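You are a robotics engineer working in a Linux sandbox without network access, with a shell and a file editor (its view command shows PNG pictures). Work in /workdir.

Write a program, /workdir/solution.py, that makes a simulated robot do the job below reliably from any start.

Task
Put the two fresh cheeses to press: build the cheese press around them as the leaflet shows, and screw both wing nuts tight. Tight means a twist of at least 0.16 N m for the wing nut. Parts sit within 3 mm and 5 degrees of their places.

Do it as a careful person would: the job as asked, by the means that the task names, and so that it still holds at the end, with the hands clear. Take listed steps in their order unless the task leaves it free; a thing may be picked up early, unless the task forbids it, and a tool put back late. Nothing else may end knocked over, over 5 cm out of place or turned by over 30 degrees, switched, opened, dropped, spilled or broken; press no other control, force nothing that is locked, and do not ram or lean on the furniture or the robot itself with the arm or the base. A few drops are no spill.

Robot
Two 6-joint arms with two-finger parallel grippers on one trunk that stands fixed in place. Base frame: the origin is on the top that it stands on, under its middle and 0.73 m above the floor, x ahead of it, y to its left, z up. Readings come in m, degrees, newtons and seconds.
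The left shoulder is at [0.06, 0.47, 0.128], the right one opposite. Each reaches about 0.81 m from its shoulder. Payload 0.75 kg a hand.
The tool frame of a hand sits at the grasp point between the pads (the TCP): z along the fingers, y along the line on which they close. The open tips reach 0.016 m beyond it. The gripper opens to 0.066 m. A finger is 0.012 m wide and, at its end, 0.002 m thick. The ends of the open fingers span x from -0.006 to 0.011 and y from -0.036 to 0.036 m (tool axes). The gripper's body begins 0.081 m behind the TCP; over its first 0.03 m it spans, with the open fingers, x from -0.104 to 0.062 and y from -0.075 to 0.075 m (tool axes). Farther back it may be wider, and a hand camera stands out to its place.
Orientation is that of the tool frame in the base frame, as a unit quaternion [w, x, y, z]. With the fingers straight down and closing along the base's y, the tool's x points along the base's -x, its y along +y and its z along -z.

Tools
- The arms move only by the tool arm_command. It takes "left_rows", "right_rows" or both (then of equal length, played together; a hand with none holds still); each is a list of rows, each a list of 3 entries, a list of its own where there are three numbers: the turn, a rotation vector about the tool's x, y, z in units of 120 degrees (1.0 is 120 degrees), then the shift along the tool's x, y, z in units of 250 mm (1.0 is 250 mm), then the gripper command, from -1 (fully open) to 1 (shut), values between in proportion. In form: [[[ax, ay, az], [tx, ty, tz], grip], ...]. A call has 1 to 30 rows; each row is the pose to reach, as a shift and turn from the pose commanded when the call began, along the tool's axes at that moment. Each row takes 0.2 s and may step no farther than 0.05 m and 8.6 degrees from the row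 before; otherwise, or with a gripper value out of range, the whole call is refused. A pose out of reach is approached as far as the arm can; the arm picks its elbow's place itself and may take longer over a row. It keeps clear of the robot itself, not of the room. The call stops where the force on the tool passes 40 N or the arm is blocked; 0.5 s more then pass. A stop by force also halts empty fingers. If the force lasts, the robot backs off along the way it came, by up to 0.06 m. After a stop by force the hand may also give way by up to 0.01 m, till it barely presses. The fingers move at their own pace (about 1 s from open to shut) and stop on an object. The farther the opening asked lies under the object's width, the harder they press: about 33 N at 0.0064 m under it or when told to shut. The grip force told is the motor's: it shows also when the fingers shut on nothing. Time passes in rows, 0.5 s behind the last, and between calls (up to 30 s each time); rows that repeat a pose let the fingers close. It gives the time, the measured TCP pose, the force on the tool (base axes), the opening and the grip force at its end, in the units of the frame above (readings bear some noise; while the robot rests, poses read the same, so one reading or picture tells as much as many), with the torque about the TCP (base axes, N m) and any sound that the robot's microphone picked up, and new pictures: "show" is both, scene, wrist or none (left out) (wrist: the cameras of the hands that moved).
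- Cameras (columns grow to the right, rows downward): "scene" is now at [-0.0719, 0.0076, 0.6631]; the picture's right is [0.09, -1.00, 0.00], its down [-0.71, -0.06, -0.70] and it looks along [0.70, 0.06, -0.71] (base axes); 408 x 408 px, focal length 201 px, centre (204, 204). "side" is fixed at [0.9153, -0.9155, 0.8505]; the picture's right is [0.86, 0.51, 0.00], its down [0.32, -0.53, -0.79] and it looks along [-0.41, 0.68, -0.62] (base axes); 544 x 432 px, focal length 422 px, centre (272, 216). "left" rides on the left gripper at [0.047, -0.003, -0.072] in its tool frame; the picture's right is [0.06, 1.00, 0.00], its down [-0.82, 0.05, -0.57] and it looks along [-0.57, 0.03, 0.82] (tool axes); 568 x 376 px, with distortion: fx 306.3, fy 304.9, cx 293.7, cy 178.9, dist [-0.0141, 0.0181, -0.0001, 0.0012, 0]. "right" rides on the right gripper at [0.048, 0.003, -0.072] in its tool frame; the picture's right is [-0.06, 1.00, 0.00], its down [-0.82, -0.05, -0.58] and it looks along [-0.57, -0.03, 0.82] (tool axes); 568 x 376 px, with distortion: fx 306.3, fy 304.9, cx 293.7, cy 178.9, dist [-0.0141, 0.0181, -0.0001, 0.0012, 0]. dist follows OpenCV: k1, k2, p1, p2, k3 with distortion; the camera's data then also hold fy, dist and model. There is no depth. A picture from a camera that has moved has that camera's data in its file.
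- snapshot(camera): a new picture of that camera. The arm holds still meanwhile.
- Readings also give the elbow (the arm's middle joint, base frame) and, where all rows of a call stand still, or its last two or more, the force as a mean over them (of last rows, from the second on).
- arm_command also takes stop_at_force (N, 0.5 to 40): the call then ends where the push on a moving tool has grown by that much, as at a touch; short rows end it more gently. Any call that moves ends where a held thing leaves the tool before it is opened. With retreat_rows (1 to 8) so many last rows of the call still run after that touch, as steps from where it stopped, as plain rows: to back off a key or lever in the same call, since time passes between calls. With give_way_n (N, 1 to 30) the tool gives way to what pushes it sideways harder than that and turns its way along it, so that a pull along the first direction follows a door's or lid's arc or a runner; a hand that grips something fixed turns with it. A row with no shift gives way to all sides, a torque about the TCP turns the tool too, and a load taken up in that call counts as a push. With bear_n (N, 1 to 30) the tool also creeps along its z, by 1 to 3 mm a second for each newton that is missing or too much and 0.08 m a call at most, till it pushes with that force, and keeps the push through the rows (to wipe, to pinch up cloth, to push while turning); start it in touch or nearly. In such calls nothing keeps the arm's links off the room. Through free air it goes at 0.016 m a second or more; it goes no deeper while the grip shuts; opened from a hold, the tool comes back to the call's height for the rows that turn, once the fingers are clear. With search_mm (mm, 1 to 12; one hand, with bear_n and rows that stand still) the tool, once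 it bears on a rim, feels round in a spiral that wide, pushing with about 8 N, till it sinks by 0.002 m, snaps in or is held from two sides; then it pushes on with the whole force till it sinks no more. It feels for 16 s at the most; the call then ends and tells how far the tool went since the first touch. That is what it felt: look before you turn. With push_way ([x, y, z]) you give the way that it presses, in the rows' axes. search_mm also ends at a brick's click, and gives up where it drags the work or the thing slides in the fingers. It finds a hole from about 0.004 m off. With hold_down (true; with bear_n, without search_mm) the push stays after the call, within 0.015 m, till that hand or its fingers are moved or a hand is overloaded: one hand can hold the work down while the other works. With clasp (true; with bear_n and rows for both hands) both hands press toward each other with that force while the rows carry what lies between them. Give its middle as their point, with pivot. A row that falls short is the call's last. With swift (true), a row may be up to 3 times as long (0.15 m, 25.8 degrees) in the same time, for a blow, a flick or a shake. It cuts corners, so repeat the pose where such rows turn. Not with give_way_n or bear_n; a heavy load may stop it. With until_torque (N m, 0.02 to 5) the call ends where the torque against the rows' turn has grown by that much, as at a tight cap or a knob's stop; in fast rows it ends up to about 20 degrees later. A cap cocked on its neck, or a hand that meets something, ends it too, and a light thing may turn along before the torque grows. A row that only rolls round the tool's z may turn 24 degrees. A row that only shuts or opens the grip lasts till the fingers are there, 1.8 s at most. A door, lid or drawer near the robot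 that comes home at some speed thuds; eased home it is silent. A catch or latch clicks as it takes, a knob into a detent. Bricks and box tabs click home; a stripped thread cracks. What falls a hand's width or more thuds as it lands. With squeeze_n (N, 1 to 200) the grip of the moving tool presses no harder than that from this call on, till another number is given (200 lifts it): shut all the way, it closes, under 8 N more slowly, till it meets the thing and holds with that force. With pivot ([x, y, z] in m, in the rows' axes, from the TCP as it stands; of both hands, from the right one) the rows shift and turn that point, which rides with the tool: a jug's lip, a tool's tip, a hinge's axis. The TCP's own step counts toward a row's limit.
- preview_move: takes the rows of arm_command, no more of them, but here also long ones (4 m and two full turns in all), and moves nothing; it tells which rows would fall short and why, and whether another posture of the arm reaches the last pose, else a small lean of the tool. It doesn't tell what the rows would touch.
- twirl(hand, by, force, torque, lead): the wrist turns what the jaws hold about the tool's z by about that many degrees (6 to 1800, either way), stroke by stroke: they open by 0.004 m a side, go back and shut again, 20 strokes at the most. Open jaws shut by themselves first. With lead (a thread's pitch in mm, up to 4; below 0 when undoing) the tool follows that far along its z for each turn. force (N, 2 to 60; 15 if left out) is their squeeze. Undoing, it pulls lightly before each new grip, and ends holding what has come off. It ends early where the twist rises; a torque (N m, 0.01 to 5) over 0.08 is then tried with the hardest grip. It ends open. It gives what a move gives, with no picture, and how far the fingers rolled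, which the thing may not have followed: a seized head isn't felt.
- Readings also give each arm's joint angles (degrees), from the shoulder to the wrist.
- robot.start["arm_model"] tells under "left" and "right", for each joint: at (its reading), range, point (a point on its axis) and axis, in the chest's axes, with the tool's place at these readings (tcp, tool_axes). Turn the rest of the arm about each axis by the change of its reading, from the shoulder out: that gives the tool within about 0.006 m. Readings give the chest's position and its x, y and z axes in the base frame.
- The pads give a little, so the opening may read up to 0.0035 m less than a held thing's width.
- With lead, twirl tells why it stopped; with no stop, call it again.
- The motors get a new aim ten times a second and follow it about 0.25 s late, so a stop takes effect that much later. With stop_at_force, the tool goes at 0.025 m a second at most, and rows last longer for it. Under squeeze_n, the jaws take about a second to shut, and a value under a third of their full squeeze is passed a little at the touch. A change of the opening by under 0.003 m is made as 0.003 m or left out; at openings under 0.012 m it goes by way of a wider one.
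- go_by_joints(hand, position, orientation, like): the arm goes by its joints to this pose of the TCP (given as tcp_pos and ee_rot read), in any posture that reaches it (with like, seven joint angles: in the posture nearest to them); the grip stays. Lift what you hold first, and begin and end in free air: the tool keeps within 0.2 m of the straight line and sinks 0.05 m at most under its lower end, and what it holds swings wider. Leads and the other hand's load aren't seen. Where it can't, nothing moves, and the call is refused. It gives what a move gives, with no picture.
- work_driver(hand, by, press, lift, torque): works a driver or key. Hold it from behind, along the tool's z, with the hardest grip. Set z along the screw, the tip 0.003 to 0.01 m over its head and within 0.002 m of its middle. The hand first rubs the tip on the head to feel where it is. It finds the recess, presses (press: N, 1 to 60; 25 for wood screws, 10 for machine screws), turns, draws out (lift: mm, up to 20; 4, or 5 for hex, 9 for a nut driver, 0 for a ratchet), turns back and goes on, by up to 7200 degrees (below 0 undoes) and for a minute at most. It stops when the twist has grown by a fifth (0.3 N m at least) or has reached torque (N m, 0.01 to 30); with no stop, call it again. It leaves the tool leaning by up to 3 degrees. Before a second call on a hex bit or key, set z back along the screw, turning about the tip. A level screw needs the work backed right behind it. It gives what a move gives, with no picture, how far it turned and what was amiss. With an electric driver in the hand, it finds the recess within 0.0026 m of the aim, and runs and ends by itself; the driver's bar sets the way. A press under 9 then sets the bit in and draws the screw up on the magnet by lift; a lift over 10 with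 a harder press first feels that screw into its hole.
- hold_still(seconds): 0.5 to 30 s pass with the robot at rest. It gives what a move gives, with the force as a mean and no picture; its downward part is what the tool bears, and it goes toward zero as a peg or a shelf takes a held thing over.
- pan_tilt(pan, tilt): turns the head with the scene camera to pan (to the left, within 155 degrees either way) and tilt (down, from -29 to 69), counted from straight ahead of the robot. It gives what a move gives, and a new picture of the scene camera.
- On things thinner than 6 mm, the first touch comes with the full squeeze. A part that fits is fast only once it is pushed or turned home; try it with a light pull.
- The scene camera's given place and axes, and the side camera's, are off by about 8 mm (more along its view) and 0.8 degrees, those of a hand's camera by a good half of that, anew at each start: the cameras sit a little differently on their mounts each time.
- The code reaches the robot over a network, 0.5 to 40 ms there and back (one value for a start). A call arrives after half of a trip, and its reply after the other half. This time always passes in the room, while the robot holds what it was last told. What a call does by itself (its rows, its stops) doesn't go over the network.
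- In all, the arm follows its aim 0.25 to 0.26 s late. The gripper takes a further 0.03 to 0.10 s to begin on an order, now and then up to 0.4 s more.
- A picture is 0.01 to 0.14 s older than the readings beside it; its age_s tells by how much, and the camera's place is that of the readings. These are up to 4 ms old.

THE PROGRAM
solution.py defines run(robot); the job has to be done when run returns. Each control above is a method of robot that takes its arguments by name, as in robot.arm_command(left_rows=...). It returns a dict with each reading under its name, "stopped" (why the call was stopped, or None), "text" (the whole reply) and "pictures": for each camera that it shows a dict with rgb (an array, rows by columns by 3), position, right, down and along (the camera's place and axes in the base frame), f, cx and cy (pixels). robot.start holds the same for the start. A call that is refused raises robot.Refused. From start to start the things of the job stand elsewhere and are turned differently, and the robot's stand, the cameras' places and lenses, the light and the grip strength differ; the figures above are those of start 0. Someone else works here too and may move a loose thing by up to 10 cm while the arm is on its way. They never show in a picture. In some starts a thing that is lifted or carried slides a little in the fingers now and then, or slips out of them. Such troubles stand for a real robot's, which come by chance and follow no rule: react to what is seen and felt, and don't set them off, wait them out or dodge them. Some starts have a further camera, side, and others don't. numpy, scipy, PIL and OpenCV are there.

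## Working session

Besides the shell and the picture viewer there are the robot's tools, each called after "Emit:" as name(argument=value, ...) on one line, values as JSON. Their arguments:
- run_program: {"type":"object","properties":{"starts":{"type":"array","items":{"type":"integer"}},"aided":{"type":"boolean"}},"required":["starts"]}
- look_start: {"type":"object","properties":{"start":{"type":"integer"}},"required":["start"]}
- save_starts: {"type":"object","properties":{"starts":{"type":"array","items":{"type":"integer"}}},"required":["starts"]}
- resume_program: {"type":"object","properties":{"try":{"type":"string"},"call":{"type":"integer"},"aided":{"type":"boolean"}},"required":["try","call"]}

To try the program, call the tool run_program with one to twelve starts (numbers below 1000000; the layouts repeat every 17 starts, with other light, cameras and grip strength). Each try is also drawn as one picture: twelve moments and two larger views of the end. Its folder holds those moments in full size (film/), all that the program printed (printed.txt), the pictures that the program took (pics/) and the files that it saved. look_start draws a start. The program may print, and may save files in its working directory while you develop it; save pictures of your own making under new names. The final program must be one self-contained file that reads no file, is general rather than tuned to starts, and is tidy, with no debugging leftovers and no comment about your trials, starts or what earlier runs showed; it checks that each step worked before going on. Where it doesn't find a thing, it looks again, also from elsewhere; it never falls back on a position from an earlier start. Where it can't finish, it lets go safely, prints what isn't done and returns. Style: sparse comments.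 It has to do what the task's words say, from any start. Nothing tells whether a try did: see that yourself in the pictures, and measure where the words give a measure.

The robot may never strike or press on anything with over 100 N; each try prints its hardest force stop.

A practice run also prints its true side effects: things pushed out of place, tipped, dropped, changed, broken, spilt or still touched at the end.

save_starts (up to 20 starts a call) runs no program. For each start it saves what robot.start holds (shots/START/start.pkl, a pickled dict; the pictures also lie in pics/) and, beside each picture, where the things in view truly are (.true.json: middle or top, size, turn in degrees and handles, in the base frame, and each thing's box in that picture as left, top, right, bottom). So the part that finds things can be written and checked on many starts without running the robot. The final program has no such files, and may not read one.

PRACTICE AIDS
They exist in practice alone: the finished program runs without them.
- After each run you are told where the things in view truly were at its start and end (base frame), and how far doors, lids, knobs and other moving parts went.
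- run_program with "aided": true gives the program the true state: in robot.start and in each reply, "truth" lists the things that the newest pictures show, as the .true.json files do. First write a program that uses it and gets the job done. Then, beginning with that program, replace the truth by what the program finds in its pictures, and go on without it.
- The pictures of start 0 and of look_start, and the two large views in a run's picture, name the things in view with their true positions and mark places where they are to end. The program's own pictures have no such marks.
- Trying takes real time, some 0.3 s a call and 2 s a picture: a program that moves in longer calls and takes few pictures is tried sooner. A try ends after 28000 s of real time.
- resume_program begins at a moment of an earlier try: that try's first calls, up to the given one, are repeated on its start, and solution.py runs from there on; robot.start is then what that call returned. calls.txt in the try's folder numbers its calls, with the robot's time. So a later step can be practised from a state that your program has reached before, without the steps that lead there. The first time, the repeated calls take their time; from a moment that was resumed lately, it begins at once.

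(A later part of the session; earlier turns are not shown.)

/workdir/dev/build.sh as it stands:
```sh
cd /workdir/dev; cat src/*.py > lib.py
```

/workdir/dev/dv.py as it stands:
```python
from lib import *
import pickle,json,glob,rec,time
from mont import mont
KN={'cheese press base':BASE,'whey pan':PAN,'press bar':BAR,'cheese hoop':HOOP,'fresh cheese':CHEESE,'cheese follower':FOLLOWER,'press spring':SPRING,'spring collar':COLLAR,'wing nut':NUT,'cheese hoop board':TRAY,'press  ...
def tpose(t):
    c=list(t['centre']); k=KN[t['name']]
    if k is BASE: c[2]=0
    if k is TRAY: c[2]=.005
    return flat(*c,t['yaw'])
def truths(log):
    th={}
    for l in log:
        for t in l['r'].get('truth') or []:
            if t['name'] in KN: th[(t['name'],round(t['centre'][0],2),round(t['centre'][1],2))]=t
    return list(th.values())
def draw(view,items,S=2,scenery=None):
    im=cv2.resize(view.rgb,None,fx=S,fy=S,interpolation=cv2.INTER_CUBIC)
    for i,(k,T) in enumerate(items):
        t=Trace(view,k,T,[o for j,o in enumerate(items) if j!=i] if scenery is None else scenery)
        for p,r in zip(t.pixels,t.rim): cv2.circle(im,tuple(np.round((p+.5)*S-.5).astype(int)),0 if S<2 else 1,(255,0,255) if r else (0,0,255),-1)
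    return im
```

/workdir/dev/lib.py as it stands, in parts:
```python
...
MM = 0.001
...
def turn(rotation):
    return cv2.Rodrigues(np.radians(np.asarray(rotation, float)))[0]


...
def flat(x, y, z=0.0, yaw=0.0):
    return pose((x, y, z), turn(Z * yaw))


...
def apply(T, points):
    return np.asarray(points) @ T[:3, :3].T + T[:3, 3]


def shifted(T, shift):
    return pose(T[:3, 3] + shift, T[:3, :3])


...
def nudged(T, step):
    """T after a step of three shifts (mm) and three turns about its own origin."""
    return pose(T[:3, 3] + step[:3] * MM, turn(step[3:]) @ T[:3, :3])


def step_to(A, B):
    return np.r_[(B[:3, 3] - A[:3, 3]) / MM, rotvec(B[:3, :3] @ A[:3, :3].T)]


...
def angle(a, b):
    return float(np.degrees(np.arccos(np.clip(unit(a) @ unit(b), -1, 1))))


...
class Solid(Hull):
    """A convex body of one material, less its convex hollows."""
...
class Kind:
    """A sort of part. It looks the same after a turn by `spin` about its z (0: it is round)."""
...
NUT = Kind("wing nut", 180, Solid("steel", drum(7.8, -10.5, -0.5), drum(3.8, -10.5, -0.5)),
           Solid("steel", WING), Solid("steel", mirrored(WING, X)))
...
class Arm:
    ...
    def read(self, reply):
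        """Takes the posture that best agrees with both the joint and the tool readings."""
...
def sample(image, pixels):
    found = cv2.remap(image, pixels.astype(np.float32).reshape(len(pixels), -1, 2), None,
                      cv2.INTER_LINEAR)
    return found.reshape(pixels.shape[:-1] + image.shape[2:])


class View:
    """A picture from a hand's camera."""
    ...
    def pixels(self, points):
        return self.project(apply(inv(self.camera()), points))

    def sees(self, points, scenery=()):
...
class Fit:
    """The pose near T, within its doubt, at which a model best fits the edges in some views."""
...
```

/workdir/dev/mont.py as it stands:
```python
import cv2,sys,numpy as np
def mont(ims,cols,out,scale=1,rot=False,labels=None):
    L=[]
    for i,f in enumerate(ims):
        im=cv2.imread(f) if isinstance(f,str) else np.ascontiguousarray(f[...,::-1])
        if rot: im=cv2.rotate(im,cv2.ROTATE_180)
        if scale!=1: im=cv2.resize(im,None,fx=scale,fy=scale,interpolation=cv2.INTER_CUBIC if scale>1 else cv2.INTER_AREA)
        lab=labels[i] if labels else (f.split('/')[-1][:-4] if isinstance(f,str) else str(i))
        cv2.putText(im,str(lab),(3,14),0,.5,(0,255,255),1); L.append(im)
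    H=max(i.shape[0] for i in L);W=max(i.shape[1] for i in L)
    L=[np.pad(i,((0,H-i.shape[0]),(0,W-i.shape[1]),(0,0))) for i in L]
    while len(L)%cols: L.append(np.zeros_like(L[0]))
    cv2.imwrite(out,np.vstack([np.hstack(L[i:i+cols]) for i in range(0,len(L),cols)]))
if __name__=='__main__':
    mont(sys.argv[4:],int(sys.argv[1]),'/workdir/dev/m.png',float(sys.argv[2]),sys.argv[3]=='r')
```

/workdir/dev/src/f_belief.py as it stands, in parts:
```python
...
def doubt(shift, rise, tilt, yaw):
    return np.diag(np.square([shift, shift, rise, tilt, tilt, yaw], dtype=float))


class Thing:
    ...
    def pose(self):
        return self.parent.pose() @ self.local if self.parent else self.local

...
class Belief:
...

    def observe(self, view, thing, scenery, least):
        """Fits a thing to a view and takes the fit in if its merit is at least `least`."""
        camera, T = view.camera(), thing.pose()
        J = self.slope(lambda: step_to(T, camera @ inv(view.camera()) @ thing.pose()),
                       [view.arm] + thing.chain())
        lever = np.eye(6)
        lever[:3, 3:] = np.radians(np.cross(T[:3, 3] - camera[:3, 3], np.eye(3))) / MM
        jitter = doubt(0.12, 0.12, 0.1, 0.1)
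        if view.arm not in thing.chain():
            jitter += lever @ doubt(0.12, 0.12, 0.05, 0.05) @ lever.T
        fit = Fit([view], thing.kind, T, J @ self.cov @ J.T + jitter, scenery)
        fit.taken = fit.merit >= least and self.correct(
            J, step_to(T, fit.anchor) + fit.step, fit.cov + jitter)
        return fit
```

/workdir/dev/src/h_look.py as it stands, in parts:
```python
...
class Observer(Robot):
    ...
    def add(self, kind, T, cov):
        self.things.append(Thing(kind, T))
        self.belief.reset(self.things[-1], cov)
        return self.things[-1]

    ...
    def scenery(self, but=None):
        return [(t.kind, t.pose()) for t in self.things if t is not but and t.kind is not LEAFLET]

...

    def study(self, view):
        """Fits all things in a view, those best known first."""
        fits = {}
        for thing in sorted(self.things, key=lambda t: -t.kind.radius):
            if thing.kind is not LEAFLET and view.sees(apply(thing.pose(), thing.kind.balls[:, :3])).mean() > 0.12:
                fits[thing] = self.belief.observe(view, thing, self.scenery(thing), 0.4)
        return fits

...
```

```bash
cd /workdir/dev; python - <<'E'
p='src/f_belief.py'; s=open(p).read()
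s=s.replace("def observe(self, view, thing, scenery, least):","def observe(self, view, thing, scenery, least, slack=0.12):")
s=s.replace("jitter = doubt(0.12, 0.12, 0.1, 0.1)","jitter = doubt(slack, slack, slack * 0.8, slack * 0.8)")
open(p,'w').write(s)
p='src/h_look.py'; s=open(p).read()
s=s.replace("def study(self, view):","def study(self, view, slack=0.12):").replace("self.scenery(thing), 0.4)","self.scenery(thing), 0.4, slack)")
open(p,'w').write(s)
E
bash build.sh
cat > off.py <<'E'
from dv import *
np.set_printoptions(suppress=True,linewidth=200,precision=2)
def load(n,cls=Observer):
    log=pickle.load(open(glob.glob(f'/workdir/runs/*_start{n}/log.pkl')[0],'rb'))['log']
    class C: start=log[0]['r']
    o=cls(C); views=[]
    for l in log[1:]:
        for a in o.arms:
            if a.side in l['r']['pictures'] and len(views)<14: a.read(l['r']); views.append(View(l['r']['pictures'][a.side],a))
    th={}
    for l in log[:22]:
        for t in l['r'].get('truth') or []: th[(t['name'],round(t['centre'][0],2),round(t['centre'][1],2))]=t
    return o,views,list(th.values())
E
cat > t24.py <<'E'
from off import *
import sys
from multiprocessing import Pool
def one(n):
    o,views,TT=load(n); t0=time.time(); rng=np.random.default_rng(n)
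    up=[t for t in TT if t['tilt']==0 and t['name'] in KN]
    for t in up: o.add(KN[t['name']],nudged(tpose(t),rng.normal(size=6)*[3,3,0,0,0,1.5]),doubt(5,.3,.1,3))
    M=[]
    for slack in (4,1.5,.12):
        M=[[x.merit*x.taken for x in o.study(v,slack).values()] for v in views]
    E=np.array([step_to(tpose(t),th.pose()) for t,th in zip(up,o.things)])
    late=[]
    for t in TT:
        if t['tilt'] and t['name'] in KN:
            k=KN[t['name']]; best=None
            for az in range(0,360,30):
                T=pose(t['centre'],turn(turn(Z*az)@X*t['tilt'])@turn(Z*t['yaw']))
                if k is NUT and t['tilt']>60: T=pose(t['centre'],turn(Z*az)@turn(X*90))
                T=shifted(T,np.r_[E[:,:2].mean(0),0]*MM)
                f=Fit(views,k,T,doubt(1,1,8,8),o.scenery())
                if best is None or f.merit>best.merit: best=f
            late.append(f'{k.name[:4]}{best.merit:.2f}/{t["tilt"]:.0f}/{angle(best.pose[:3,2],Z):.0f}'); o.add(k,best.pose,doubt(1.5,1.5,3,3))
    pickle.dump(dict(errors=[a.errors for a in o.arms],things=[(t.kind.name,t.pose()) for t in o.things]),open(f'cal/{n}.pkl','wb'))
    return f'{n} {time.time()-t0:.0f}s L{np.mean(sum(M[:7],[])):.2f} R{np.mean(sum(M[7:],[])):.2f} spread {E[:,:3].std(0)} '+' '.join(late)
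if __name__=='__main__':
    import os; os.makedirs('cal',exist_ok=True)
    with Pool(2) as p:
        for r in p.imap(one,range(102,119)): print(r,flush=True)
E
export OMP_NUM_THREADS=1 OPENBLAS_NUM_THREADS=1; time python t24.py
```

```text
102 24s L0.66 R0.71 spread [0.28 0.25 0.51] bar0.88/9/9 hoop0.80/12/12 coll0.82/41/43 hoop0.87/12/11 wing0.64/90/85 wing0.65/90/89
103 23s L0.69 R0.62 spread [0.43 0.32 0.43] bar0.77/24/23 chee0.86/21/24 coll0.71/32/33 wing0.61/90/91 wing0.58/90/86
104 18s L0.75 R0.71 spread [0.52 0.46 0.38] hoop0.83/12/12 spri0.73/90/93 wing0.62/90/91
105 15s L0.76 R0.77 spread [0.4  0.56 0.28] hoop0.87/11/12 wing0.62/90/91
106 19s L0.72 R0.77 spread [0.54 0.38 0.43] hoop0.84/18/18 hoop0.75/13/12 spri0.74/90/87 wing0.66/90/87
107 17s L0.78 R0.74 spread [0.43 0.37 0.3 ] hoop0.83/12/12 wing0.66/90/94 wing0.60/90/91
108 16s L0.64 R0.76 spread [1.03 0.3  0.33] foll0.69/18/17 wing0.60/90/92
109 16s L0.76 R0.74 spread [0.48 0.62 0.28] hoop0.75/13/12 spri0.76/90/88 wing0.58/82/82
110 17s L0.74 R0.82 spread [0.9  0.43 0.36] hoop0.85/15/14 wing0.64/95/95 wing0.66/90/93
111 17s L0.66 R0.69 spread [0.68 0.63 0.38] hoop0.76/13/13 wing0.56/90/85 wing0.53/90/87
112 18s L0.72 R0.67 spread [0.43 0.39 0.38] hoop0.80/13/12 chee0.79/16/18 coll0.65/34/35 chee0.81/14/15
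113 17s L0.75 R0.77 spread [0.84 0.26 0.34] foll0.65/17/16 spri0.76/90/90 wing0.64/90/94
114 16s L0.74 R0.78 spread [0.28 0.3  0.4 ] chee0.94/14/13 wing0.58/90/89 wing0.57/90/91
115 20s L0.75 R0.81 spread [0.43 0.32 0.39] chee0.87/21/22 coll0.71/42/41 foll0.66/16/16 wing0.60/90/88 wing0.62/97/97
116 19s L0.80 R0.69 spread [0.64 0.43 0.36] coll0.82/33/32 foll0.69/24/23 coll0.75/38/38 wing0.60/82/87 wing0.61/90/94
117 17s L0.69 R0.71 spread [0.69 0.54 0.32] hoop0.81/12/12 hoop0.84/12/11 wing0.56/90/90
118 20s L0.74 R0.76 spread [0.59 0.44 0.36] whey0.72/5/5 hoop0.89/12/11 spri0.73/90/90 wing0.48/90/94 wing0.61/90/92
real	2m43.684s
user	5m4.524s
sys	0m2.002s
```

```bash
cd /workdir/dev; cat >> off.py <<'E'
KK={k.name:k for k in KN.values()}
def loadcal(n,cls=Observer):
    o,views,TT=load(n,cls); D=pickle.load(open(f'/workdir/dev/cal/{n}.pkl','rb'))
    for a,e in zip(o.arms,D['errors']): a.errors=e
    for k,T in D['things']: o.add(KK[k],T,doubt(.5,.5,.5,.5))
    return o,views,TT
def ortho(views,T,w,h,res=.001,scen=()):
    g=np.mgrid[-w/2:w/2:res,-h/2:h/2:res]; P=apply(T,np.c_[g.reshape(2,-1).T,np.zeros(g[0].size)]); acc=[]
    for v in views:
        ok=v.sees(P,scen); c=sample(v.image,v.pixels(P).reshape(g[0].shape+(2,))).reshape(-1,3); c[~ok]=np.nan; acc.append(c)
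    return np.nan_to_num(np.nanmedian(acc,0)).reshape(g[0].shape+(3,)).astype(np.uint8)
E
cat > t25.py <<'E'
from off import *
import warnings; warnings.simplefilter('ignore')
ims=[]
for n in (103,107,110,112,114,118):
    o,views,TT=loadcal(n); t=[t for t in o.things if t.kind is TRAY and t.pose()[1,3]<0][0]
    im=ortho(views[7:],t.pose()@pose(Z*.012),.28,.34); im=cv2.resize(im,None,fx=1.6,fy=1.6)
    for x in(-52,0,52):
        for y in (-120,-68): cv2.circle(im,(int((170+y)*1.6),int((140+x)*1.6)),8,(0,255,255),1)
    ims.append(im)
mont(ims,3,'m.png')
E
python t25.py
```

```text
(no output)
```

View /workdir/dev/m.png

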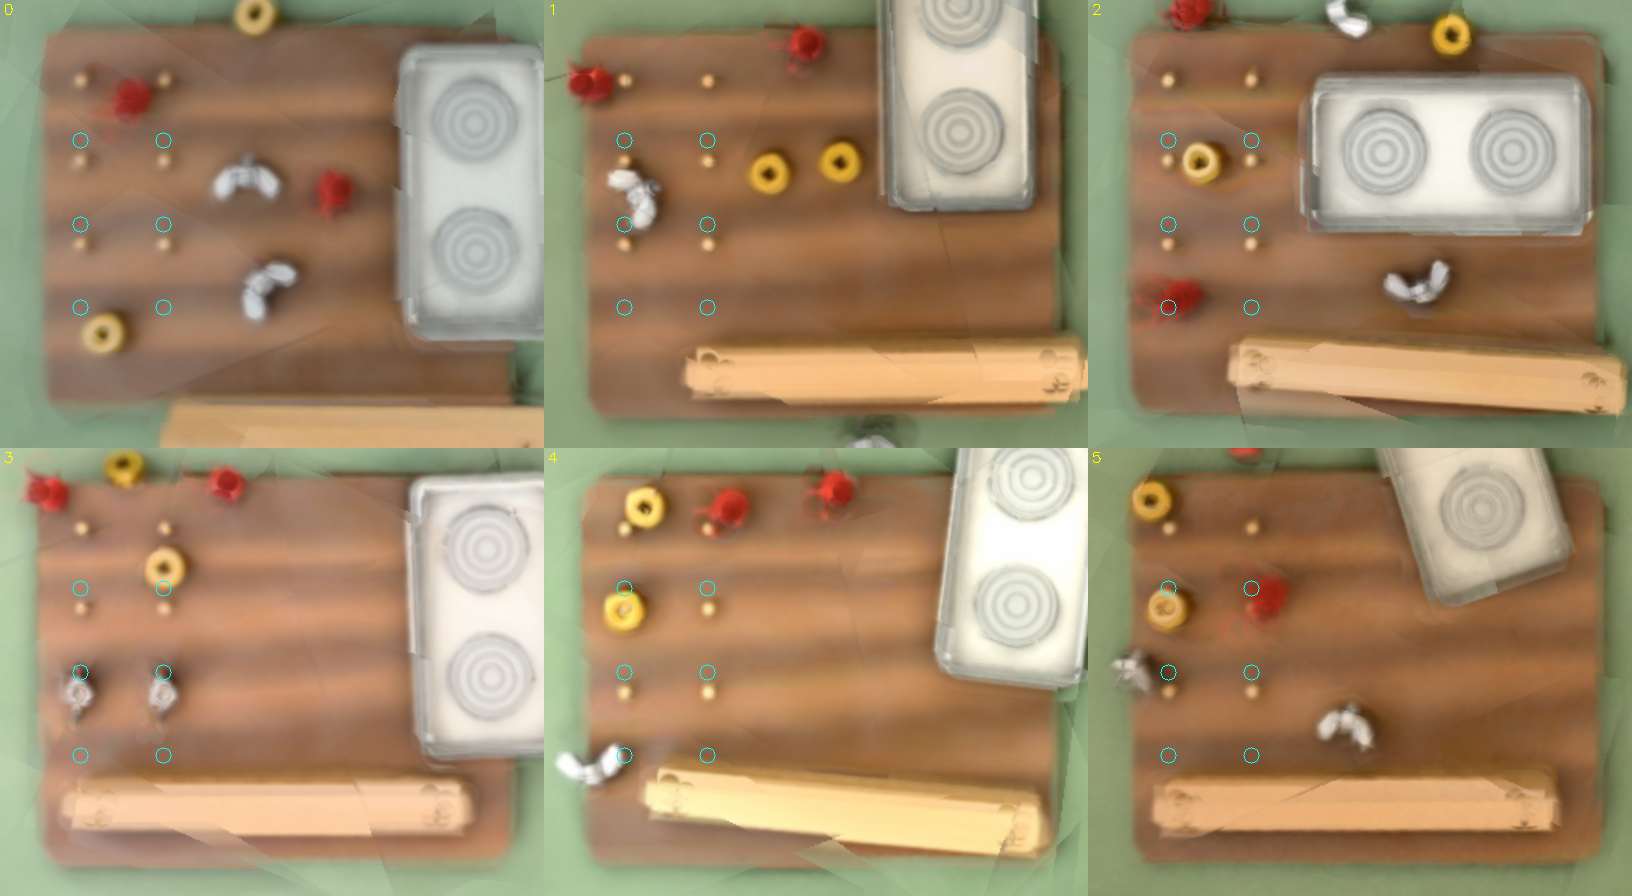

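```bash
cd /workdir/dev; cat > t26.py <<'E'
from off import *
ims=[]
for n,i in ((110,11),(110,8),(118,11),(118,9)):
    o,views,TT=loadcal(n); v=views[i]; ims.append(draw(v,o.scenery(),2)[100:,100:950])
mont(ims,2,'m.png')
E
python t26.py
```

```text
(no output)
```

View /workdir/dev/m.png

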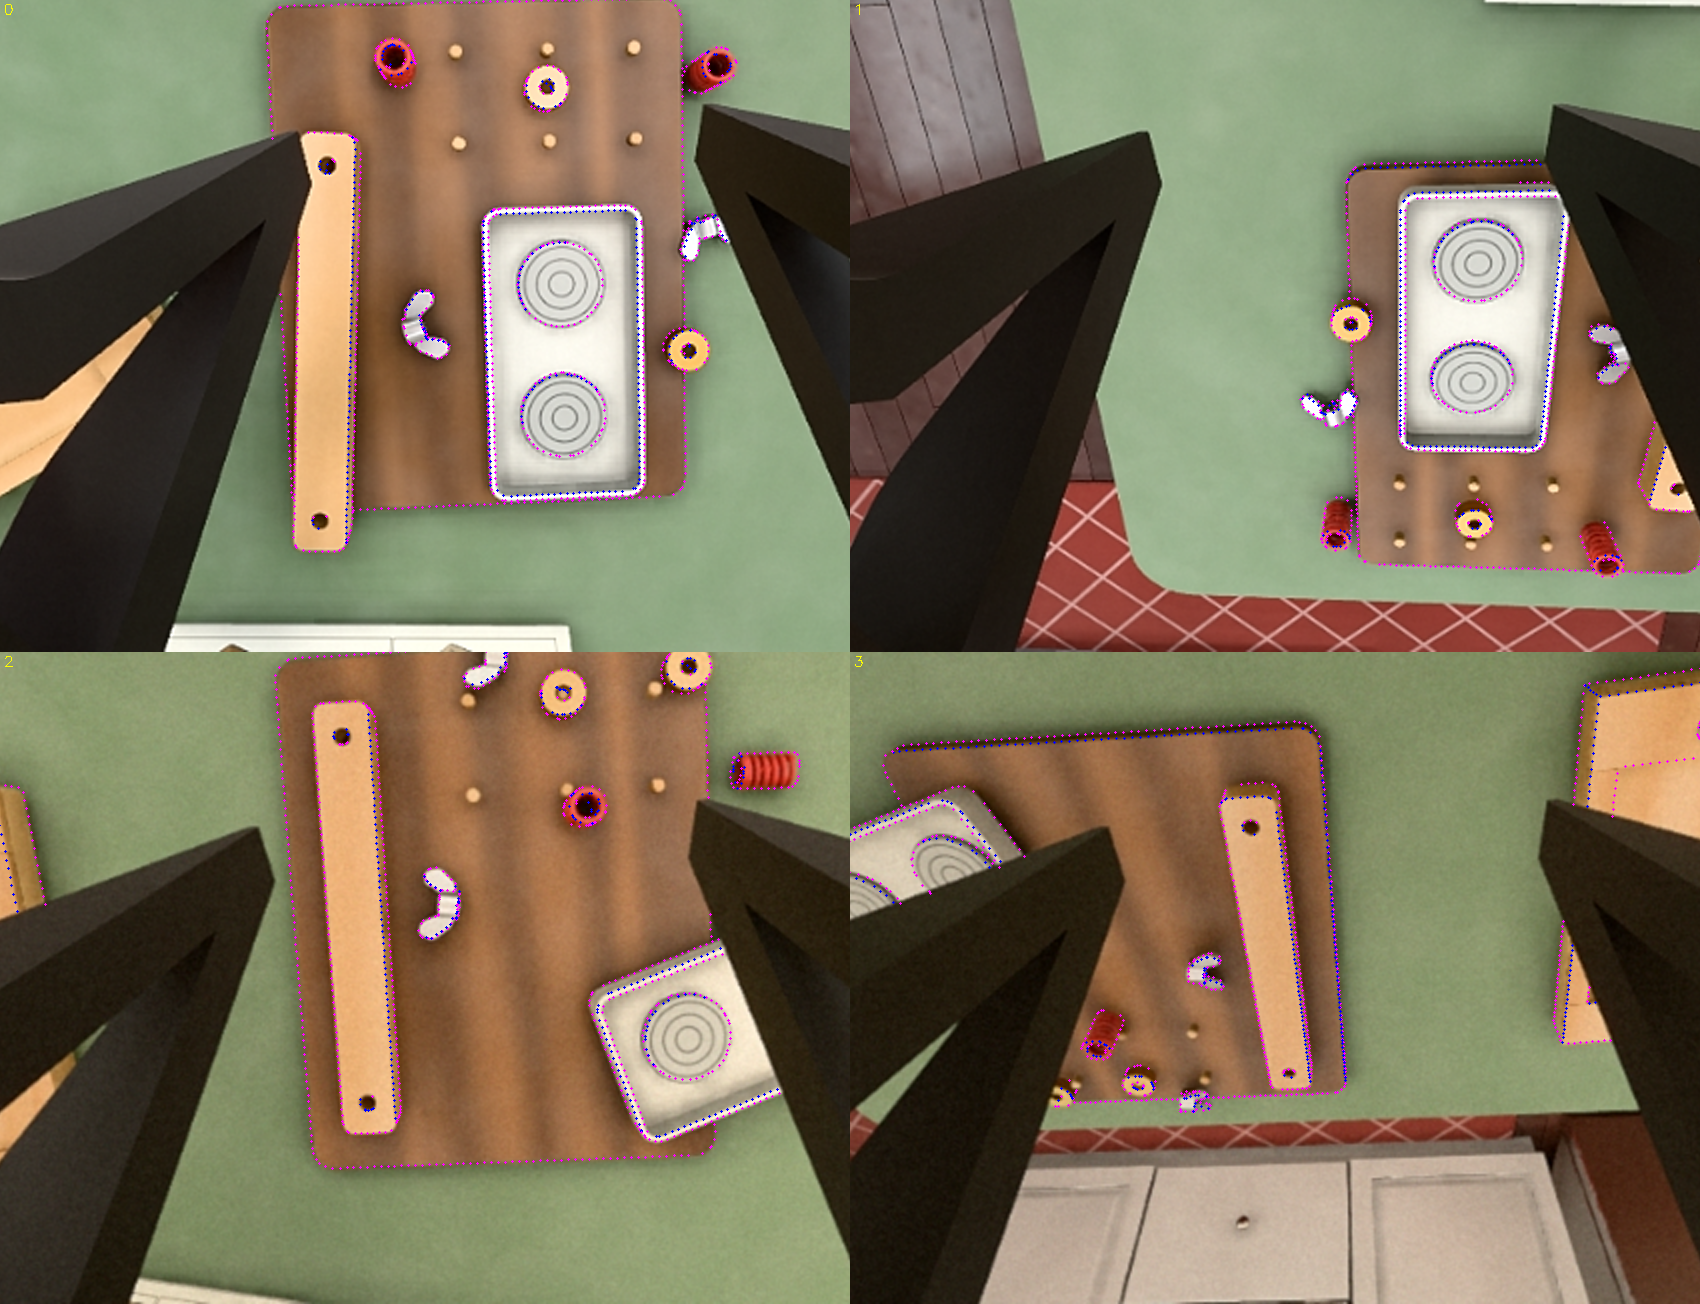

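```bash
cd /workdir/dev; cat > t27.py <<'E'
from off import *
LF=Kind('leaflet',360,Solid('white',np.array([(x,y,z) for y in(-210,210) for x,z in((96.5,0),(96.5,2),(-72,265),(-96.5,0))])*MM))
ims=[]
for n,i in ((110,1),(103,10),(103,12),(118,3),(118,5),(118,6),(111,12),(111,13),(111,9)):
    o,views,TT=loadcal(n); v=views[i]; t=[t for t in TT if t['name']=='leaflet'][0]
    ims.append(draw(v,[(LF,flat(*t['centre'][:2],0,t['yaw']-90))],1))
mont(ims,3,'m.png')
E
python t27.py
```

```text
(no output)
```

View /workdir/dev/m.png

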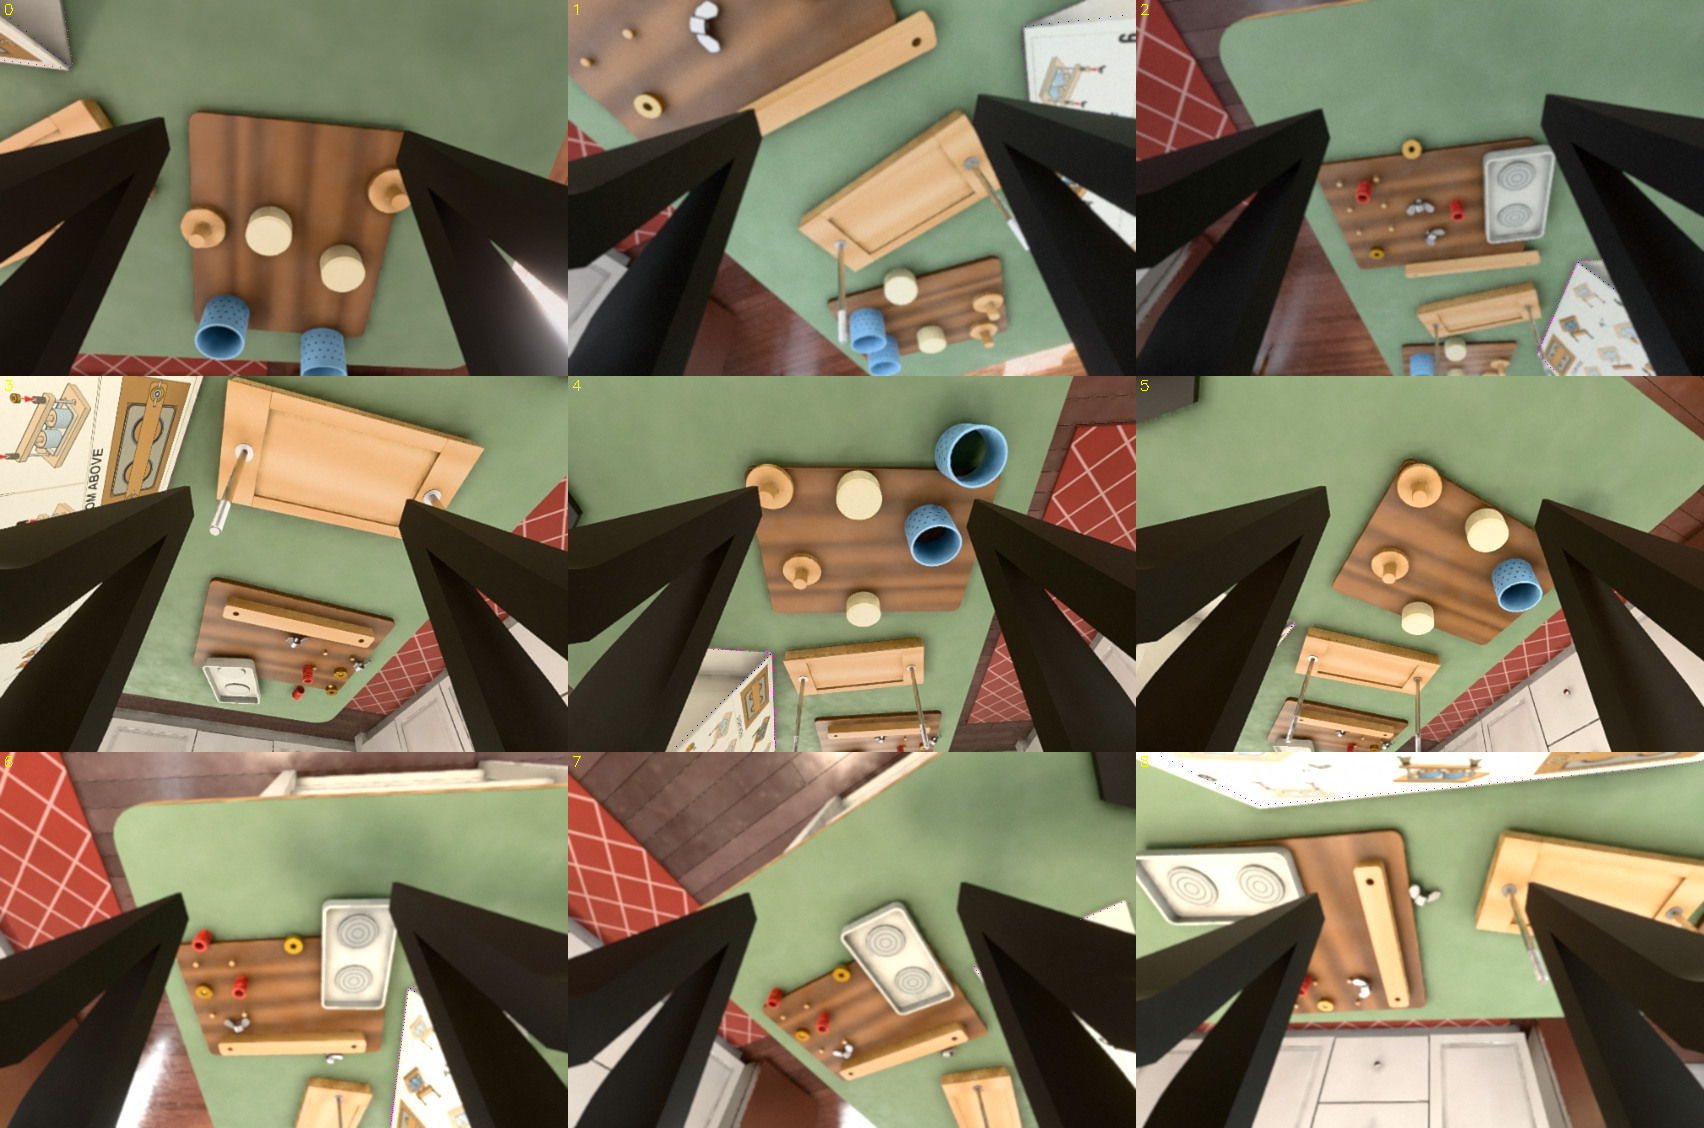

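```bash
cd /workdir/dev; ls -la . src; wc -l src/*.py; cat build.sh
```

```text
.:
total 11708
drwxr-xr-x 5 agent agent    4096 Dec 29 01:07 .
drwxr-xr-x 7 agent agent    4096 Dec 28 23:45 ..
drwxr-xr-x 2 agent agent    4096 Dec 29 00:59 __pycache__
-rw-r--r-- 1 agent agent    1486 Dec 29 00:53 aid.py
-rw-r--r-- 1 agent agent      39 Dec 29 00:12 build.sh
drwxr-xr-x 2 agent agent    4096 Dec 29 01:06 cal
-rw-r--r-- 1 agent agent 1032700 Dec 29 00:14 cams.pkl
-rw-r--r-- 1 agent agent 1137039 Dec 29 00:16 cams2.pkl
-rw-r--r-- 1 agent agent    1071 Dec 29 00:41 dv.py
-rw-r--r-- 1 agent agent     469 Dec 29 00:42 err11.pkl
-rw-r--r-- 1 agent agent     469 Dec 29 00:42 err7.pkl
-rw-r--r-- 1 agent agent     469 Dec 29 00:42 err8.pkl
-rw-r--r-- 1 agent agent    4416 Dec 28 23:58 ex.py
-rw-r--r-- 1 agent agent    6229 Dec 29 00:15 geo.py
-rw-r--r-- 1 agent agent    8379 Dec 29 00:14 geom.pkl
-rw-r--r-- 1 agent agent     739 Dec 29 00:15 kc.py
-rw-r--r-- 1 agent agent    1554 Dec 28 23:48 kin.py
-rw-r--r-- 1 agent agent   43318 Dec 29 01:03 lib.py
-rw-r--r-- 1 agent agent 2551430 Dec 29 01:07 m.png
-rw-r--r-- 1 agent agent     940 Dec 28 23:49 mont.py
-rw-r--r-- 1 agent agent    1265 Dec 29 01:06 off.py
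-rw-r--r-- 1 agent agent     859 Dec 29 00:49 rec.py
-rw-r--r-- 1 agent agent 3719558 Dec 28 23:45 sides_a.png
-rw-r--r-- 1 agent agent 3277871 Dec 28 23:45 sides_b.png
drwxr-xr-x 2 agent agent    4096 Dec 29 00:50 src
-rw-r--r-- 1 agent agent    1524 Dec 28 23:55 t1.py
-rw-r--r-- 1 agent agent    1284 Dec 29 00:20 t10.py
-rw-r--r-- 1 agent agent    1742 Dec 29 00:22 t11.py
-rw-r--r-- 1 agent agent     318 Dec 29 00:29 t12.py
-rw-r--r-- 1 agent agent     419 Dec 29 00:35 t13.py
-rw-r--r-- 1 agent agent    1397 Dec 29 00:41 t14.py
-rw-r--r-- 1 agent agent     734 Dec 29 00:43 t15.py
-rw-r--r-- 1 agent agent    1188 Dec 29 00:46 t16.py
-rw-r--r-- 1 agent agent     408 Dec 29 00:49 t17.py
-rw-r--r-- 1 agent agent     518 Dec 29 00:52 t18.py
-rw-r--r-- 1 agent agent     823 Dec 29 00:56 t19.py
-rw-r--r-- 1 agent agent    1621 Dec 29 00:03 t2.py
-rw-r--r-- 1 agent agent    3284 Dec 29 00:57 t20.py
-rw-r--r-- 1 agent agent    1338 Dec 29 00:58 t21.py
-rw-r--r-- 1 agent agent    1933 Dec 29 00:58 t22.py
-rw-r--r-- 1 agent agent     406 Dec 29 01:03 t23.py
-rw-r--r-- 1 agent agent    1578 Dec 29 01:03 t24.py
-rw-r--r-- 1 agent agent     453 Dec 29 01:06 t25.py
-rw-r--r-- 1 agent agent     180 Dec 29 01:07 t26.py
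-rw-r--r-- 1 agent agent     419 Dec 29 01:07 t27.py
-rw-r--r-- 1 agent agent     354 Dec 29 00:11 t3.py
-rw-r--r-- 1 agent agent     485 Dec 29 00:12 t4.py
-rw-r--r-- 1 agent agent    4436 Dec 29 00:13 t5.py
-rw-r--r-- 1 agent agent    2276 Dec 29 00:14 t6.py
-rw-r--r-- 1 agent agent    1789 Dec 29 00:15 t7.py
-rw-r--r-- 1 agent agent     295 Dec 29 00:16 t8.py
-rw-r--r-- 1 agent agent    1025 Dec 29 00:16 t9.py
-rw-r--r-- 1 agent agent     629 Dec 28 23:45 tab.py

src:
total 68
drwxr-xr-x 2 agent agent 4096 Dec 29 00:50 .
drwxr-xr-x 5 agent agent 4096 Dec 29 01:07 ..
-rw-r--r-- 1 agent agent 2542 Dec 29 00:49 a_geom.py
-rw-r--r-- 1 agent agent 4801 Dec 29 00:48 b_shapes.py
-rw-r--r-- 1 agent agent 3095 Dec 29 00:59 c_kinds.py
-rw-r--r-- 1 agent agent 7269 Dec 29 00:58 d_arm.py
-rw-r--r-- 1 agent agent 9281 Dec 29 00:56 e_view.py
-rw-r--r-- 1 agent agent 3039 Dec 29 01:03 f_belief.py
-rw-r--r-- 1 agent agent 6663 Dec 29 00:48 g_motion.py
-rw-r--r-- 1 agent agent 2288 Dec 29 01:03 h_look.py
-rw-r--r-- 1 agent agent 4340 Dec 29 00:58 i_handle.py
  105 src/a_geom.py
  111 src/b_shapes.py
   54 src/c_kinds.py
  160 src/d_arm.py
  180 src/e_view.py
   79 src/f_belief.py
  138 src/g_motion.py
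   57 src/h_look.py
   86 src/i_handle.py
  970 total
cd /workdir/dev; cat src/*.py > lib.py
```

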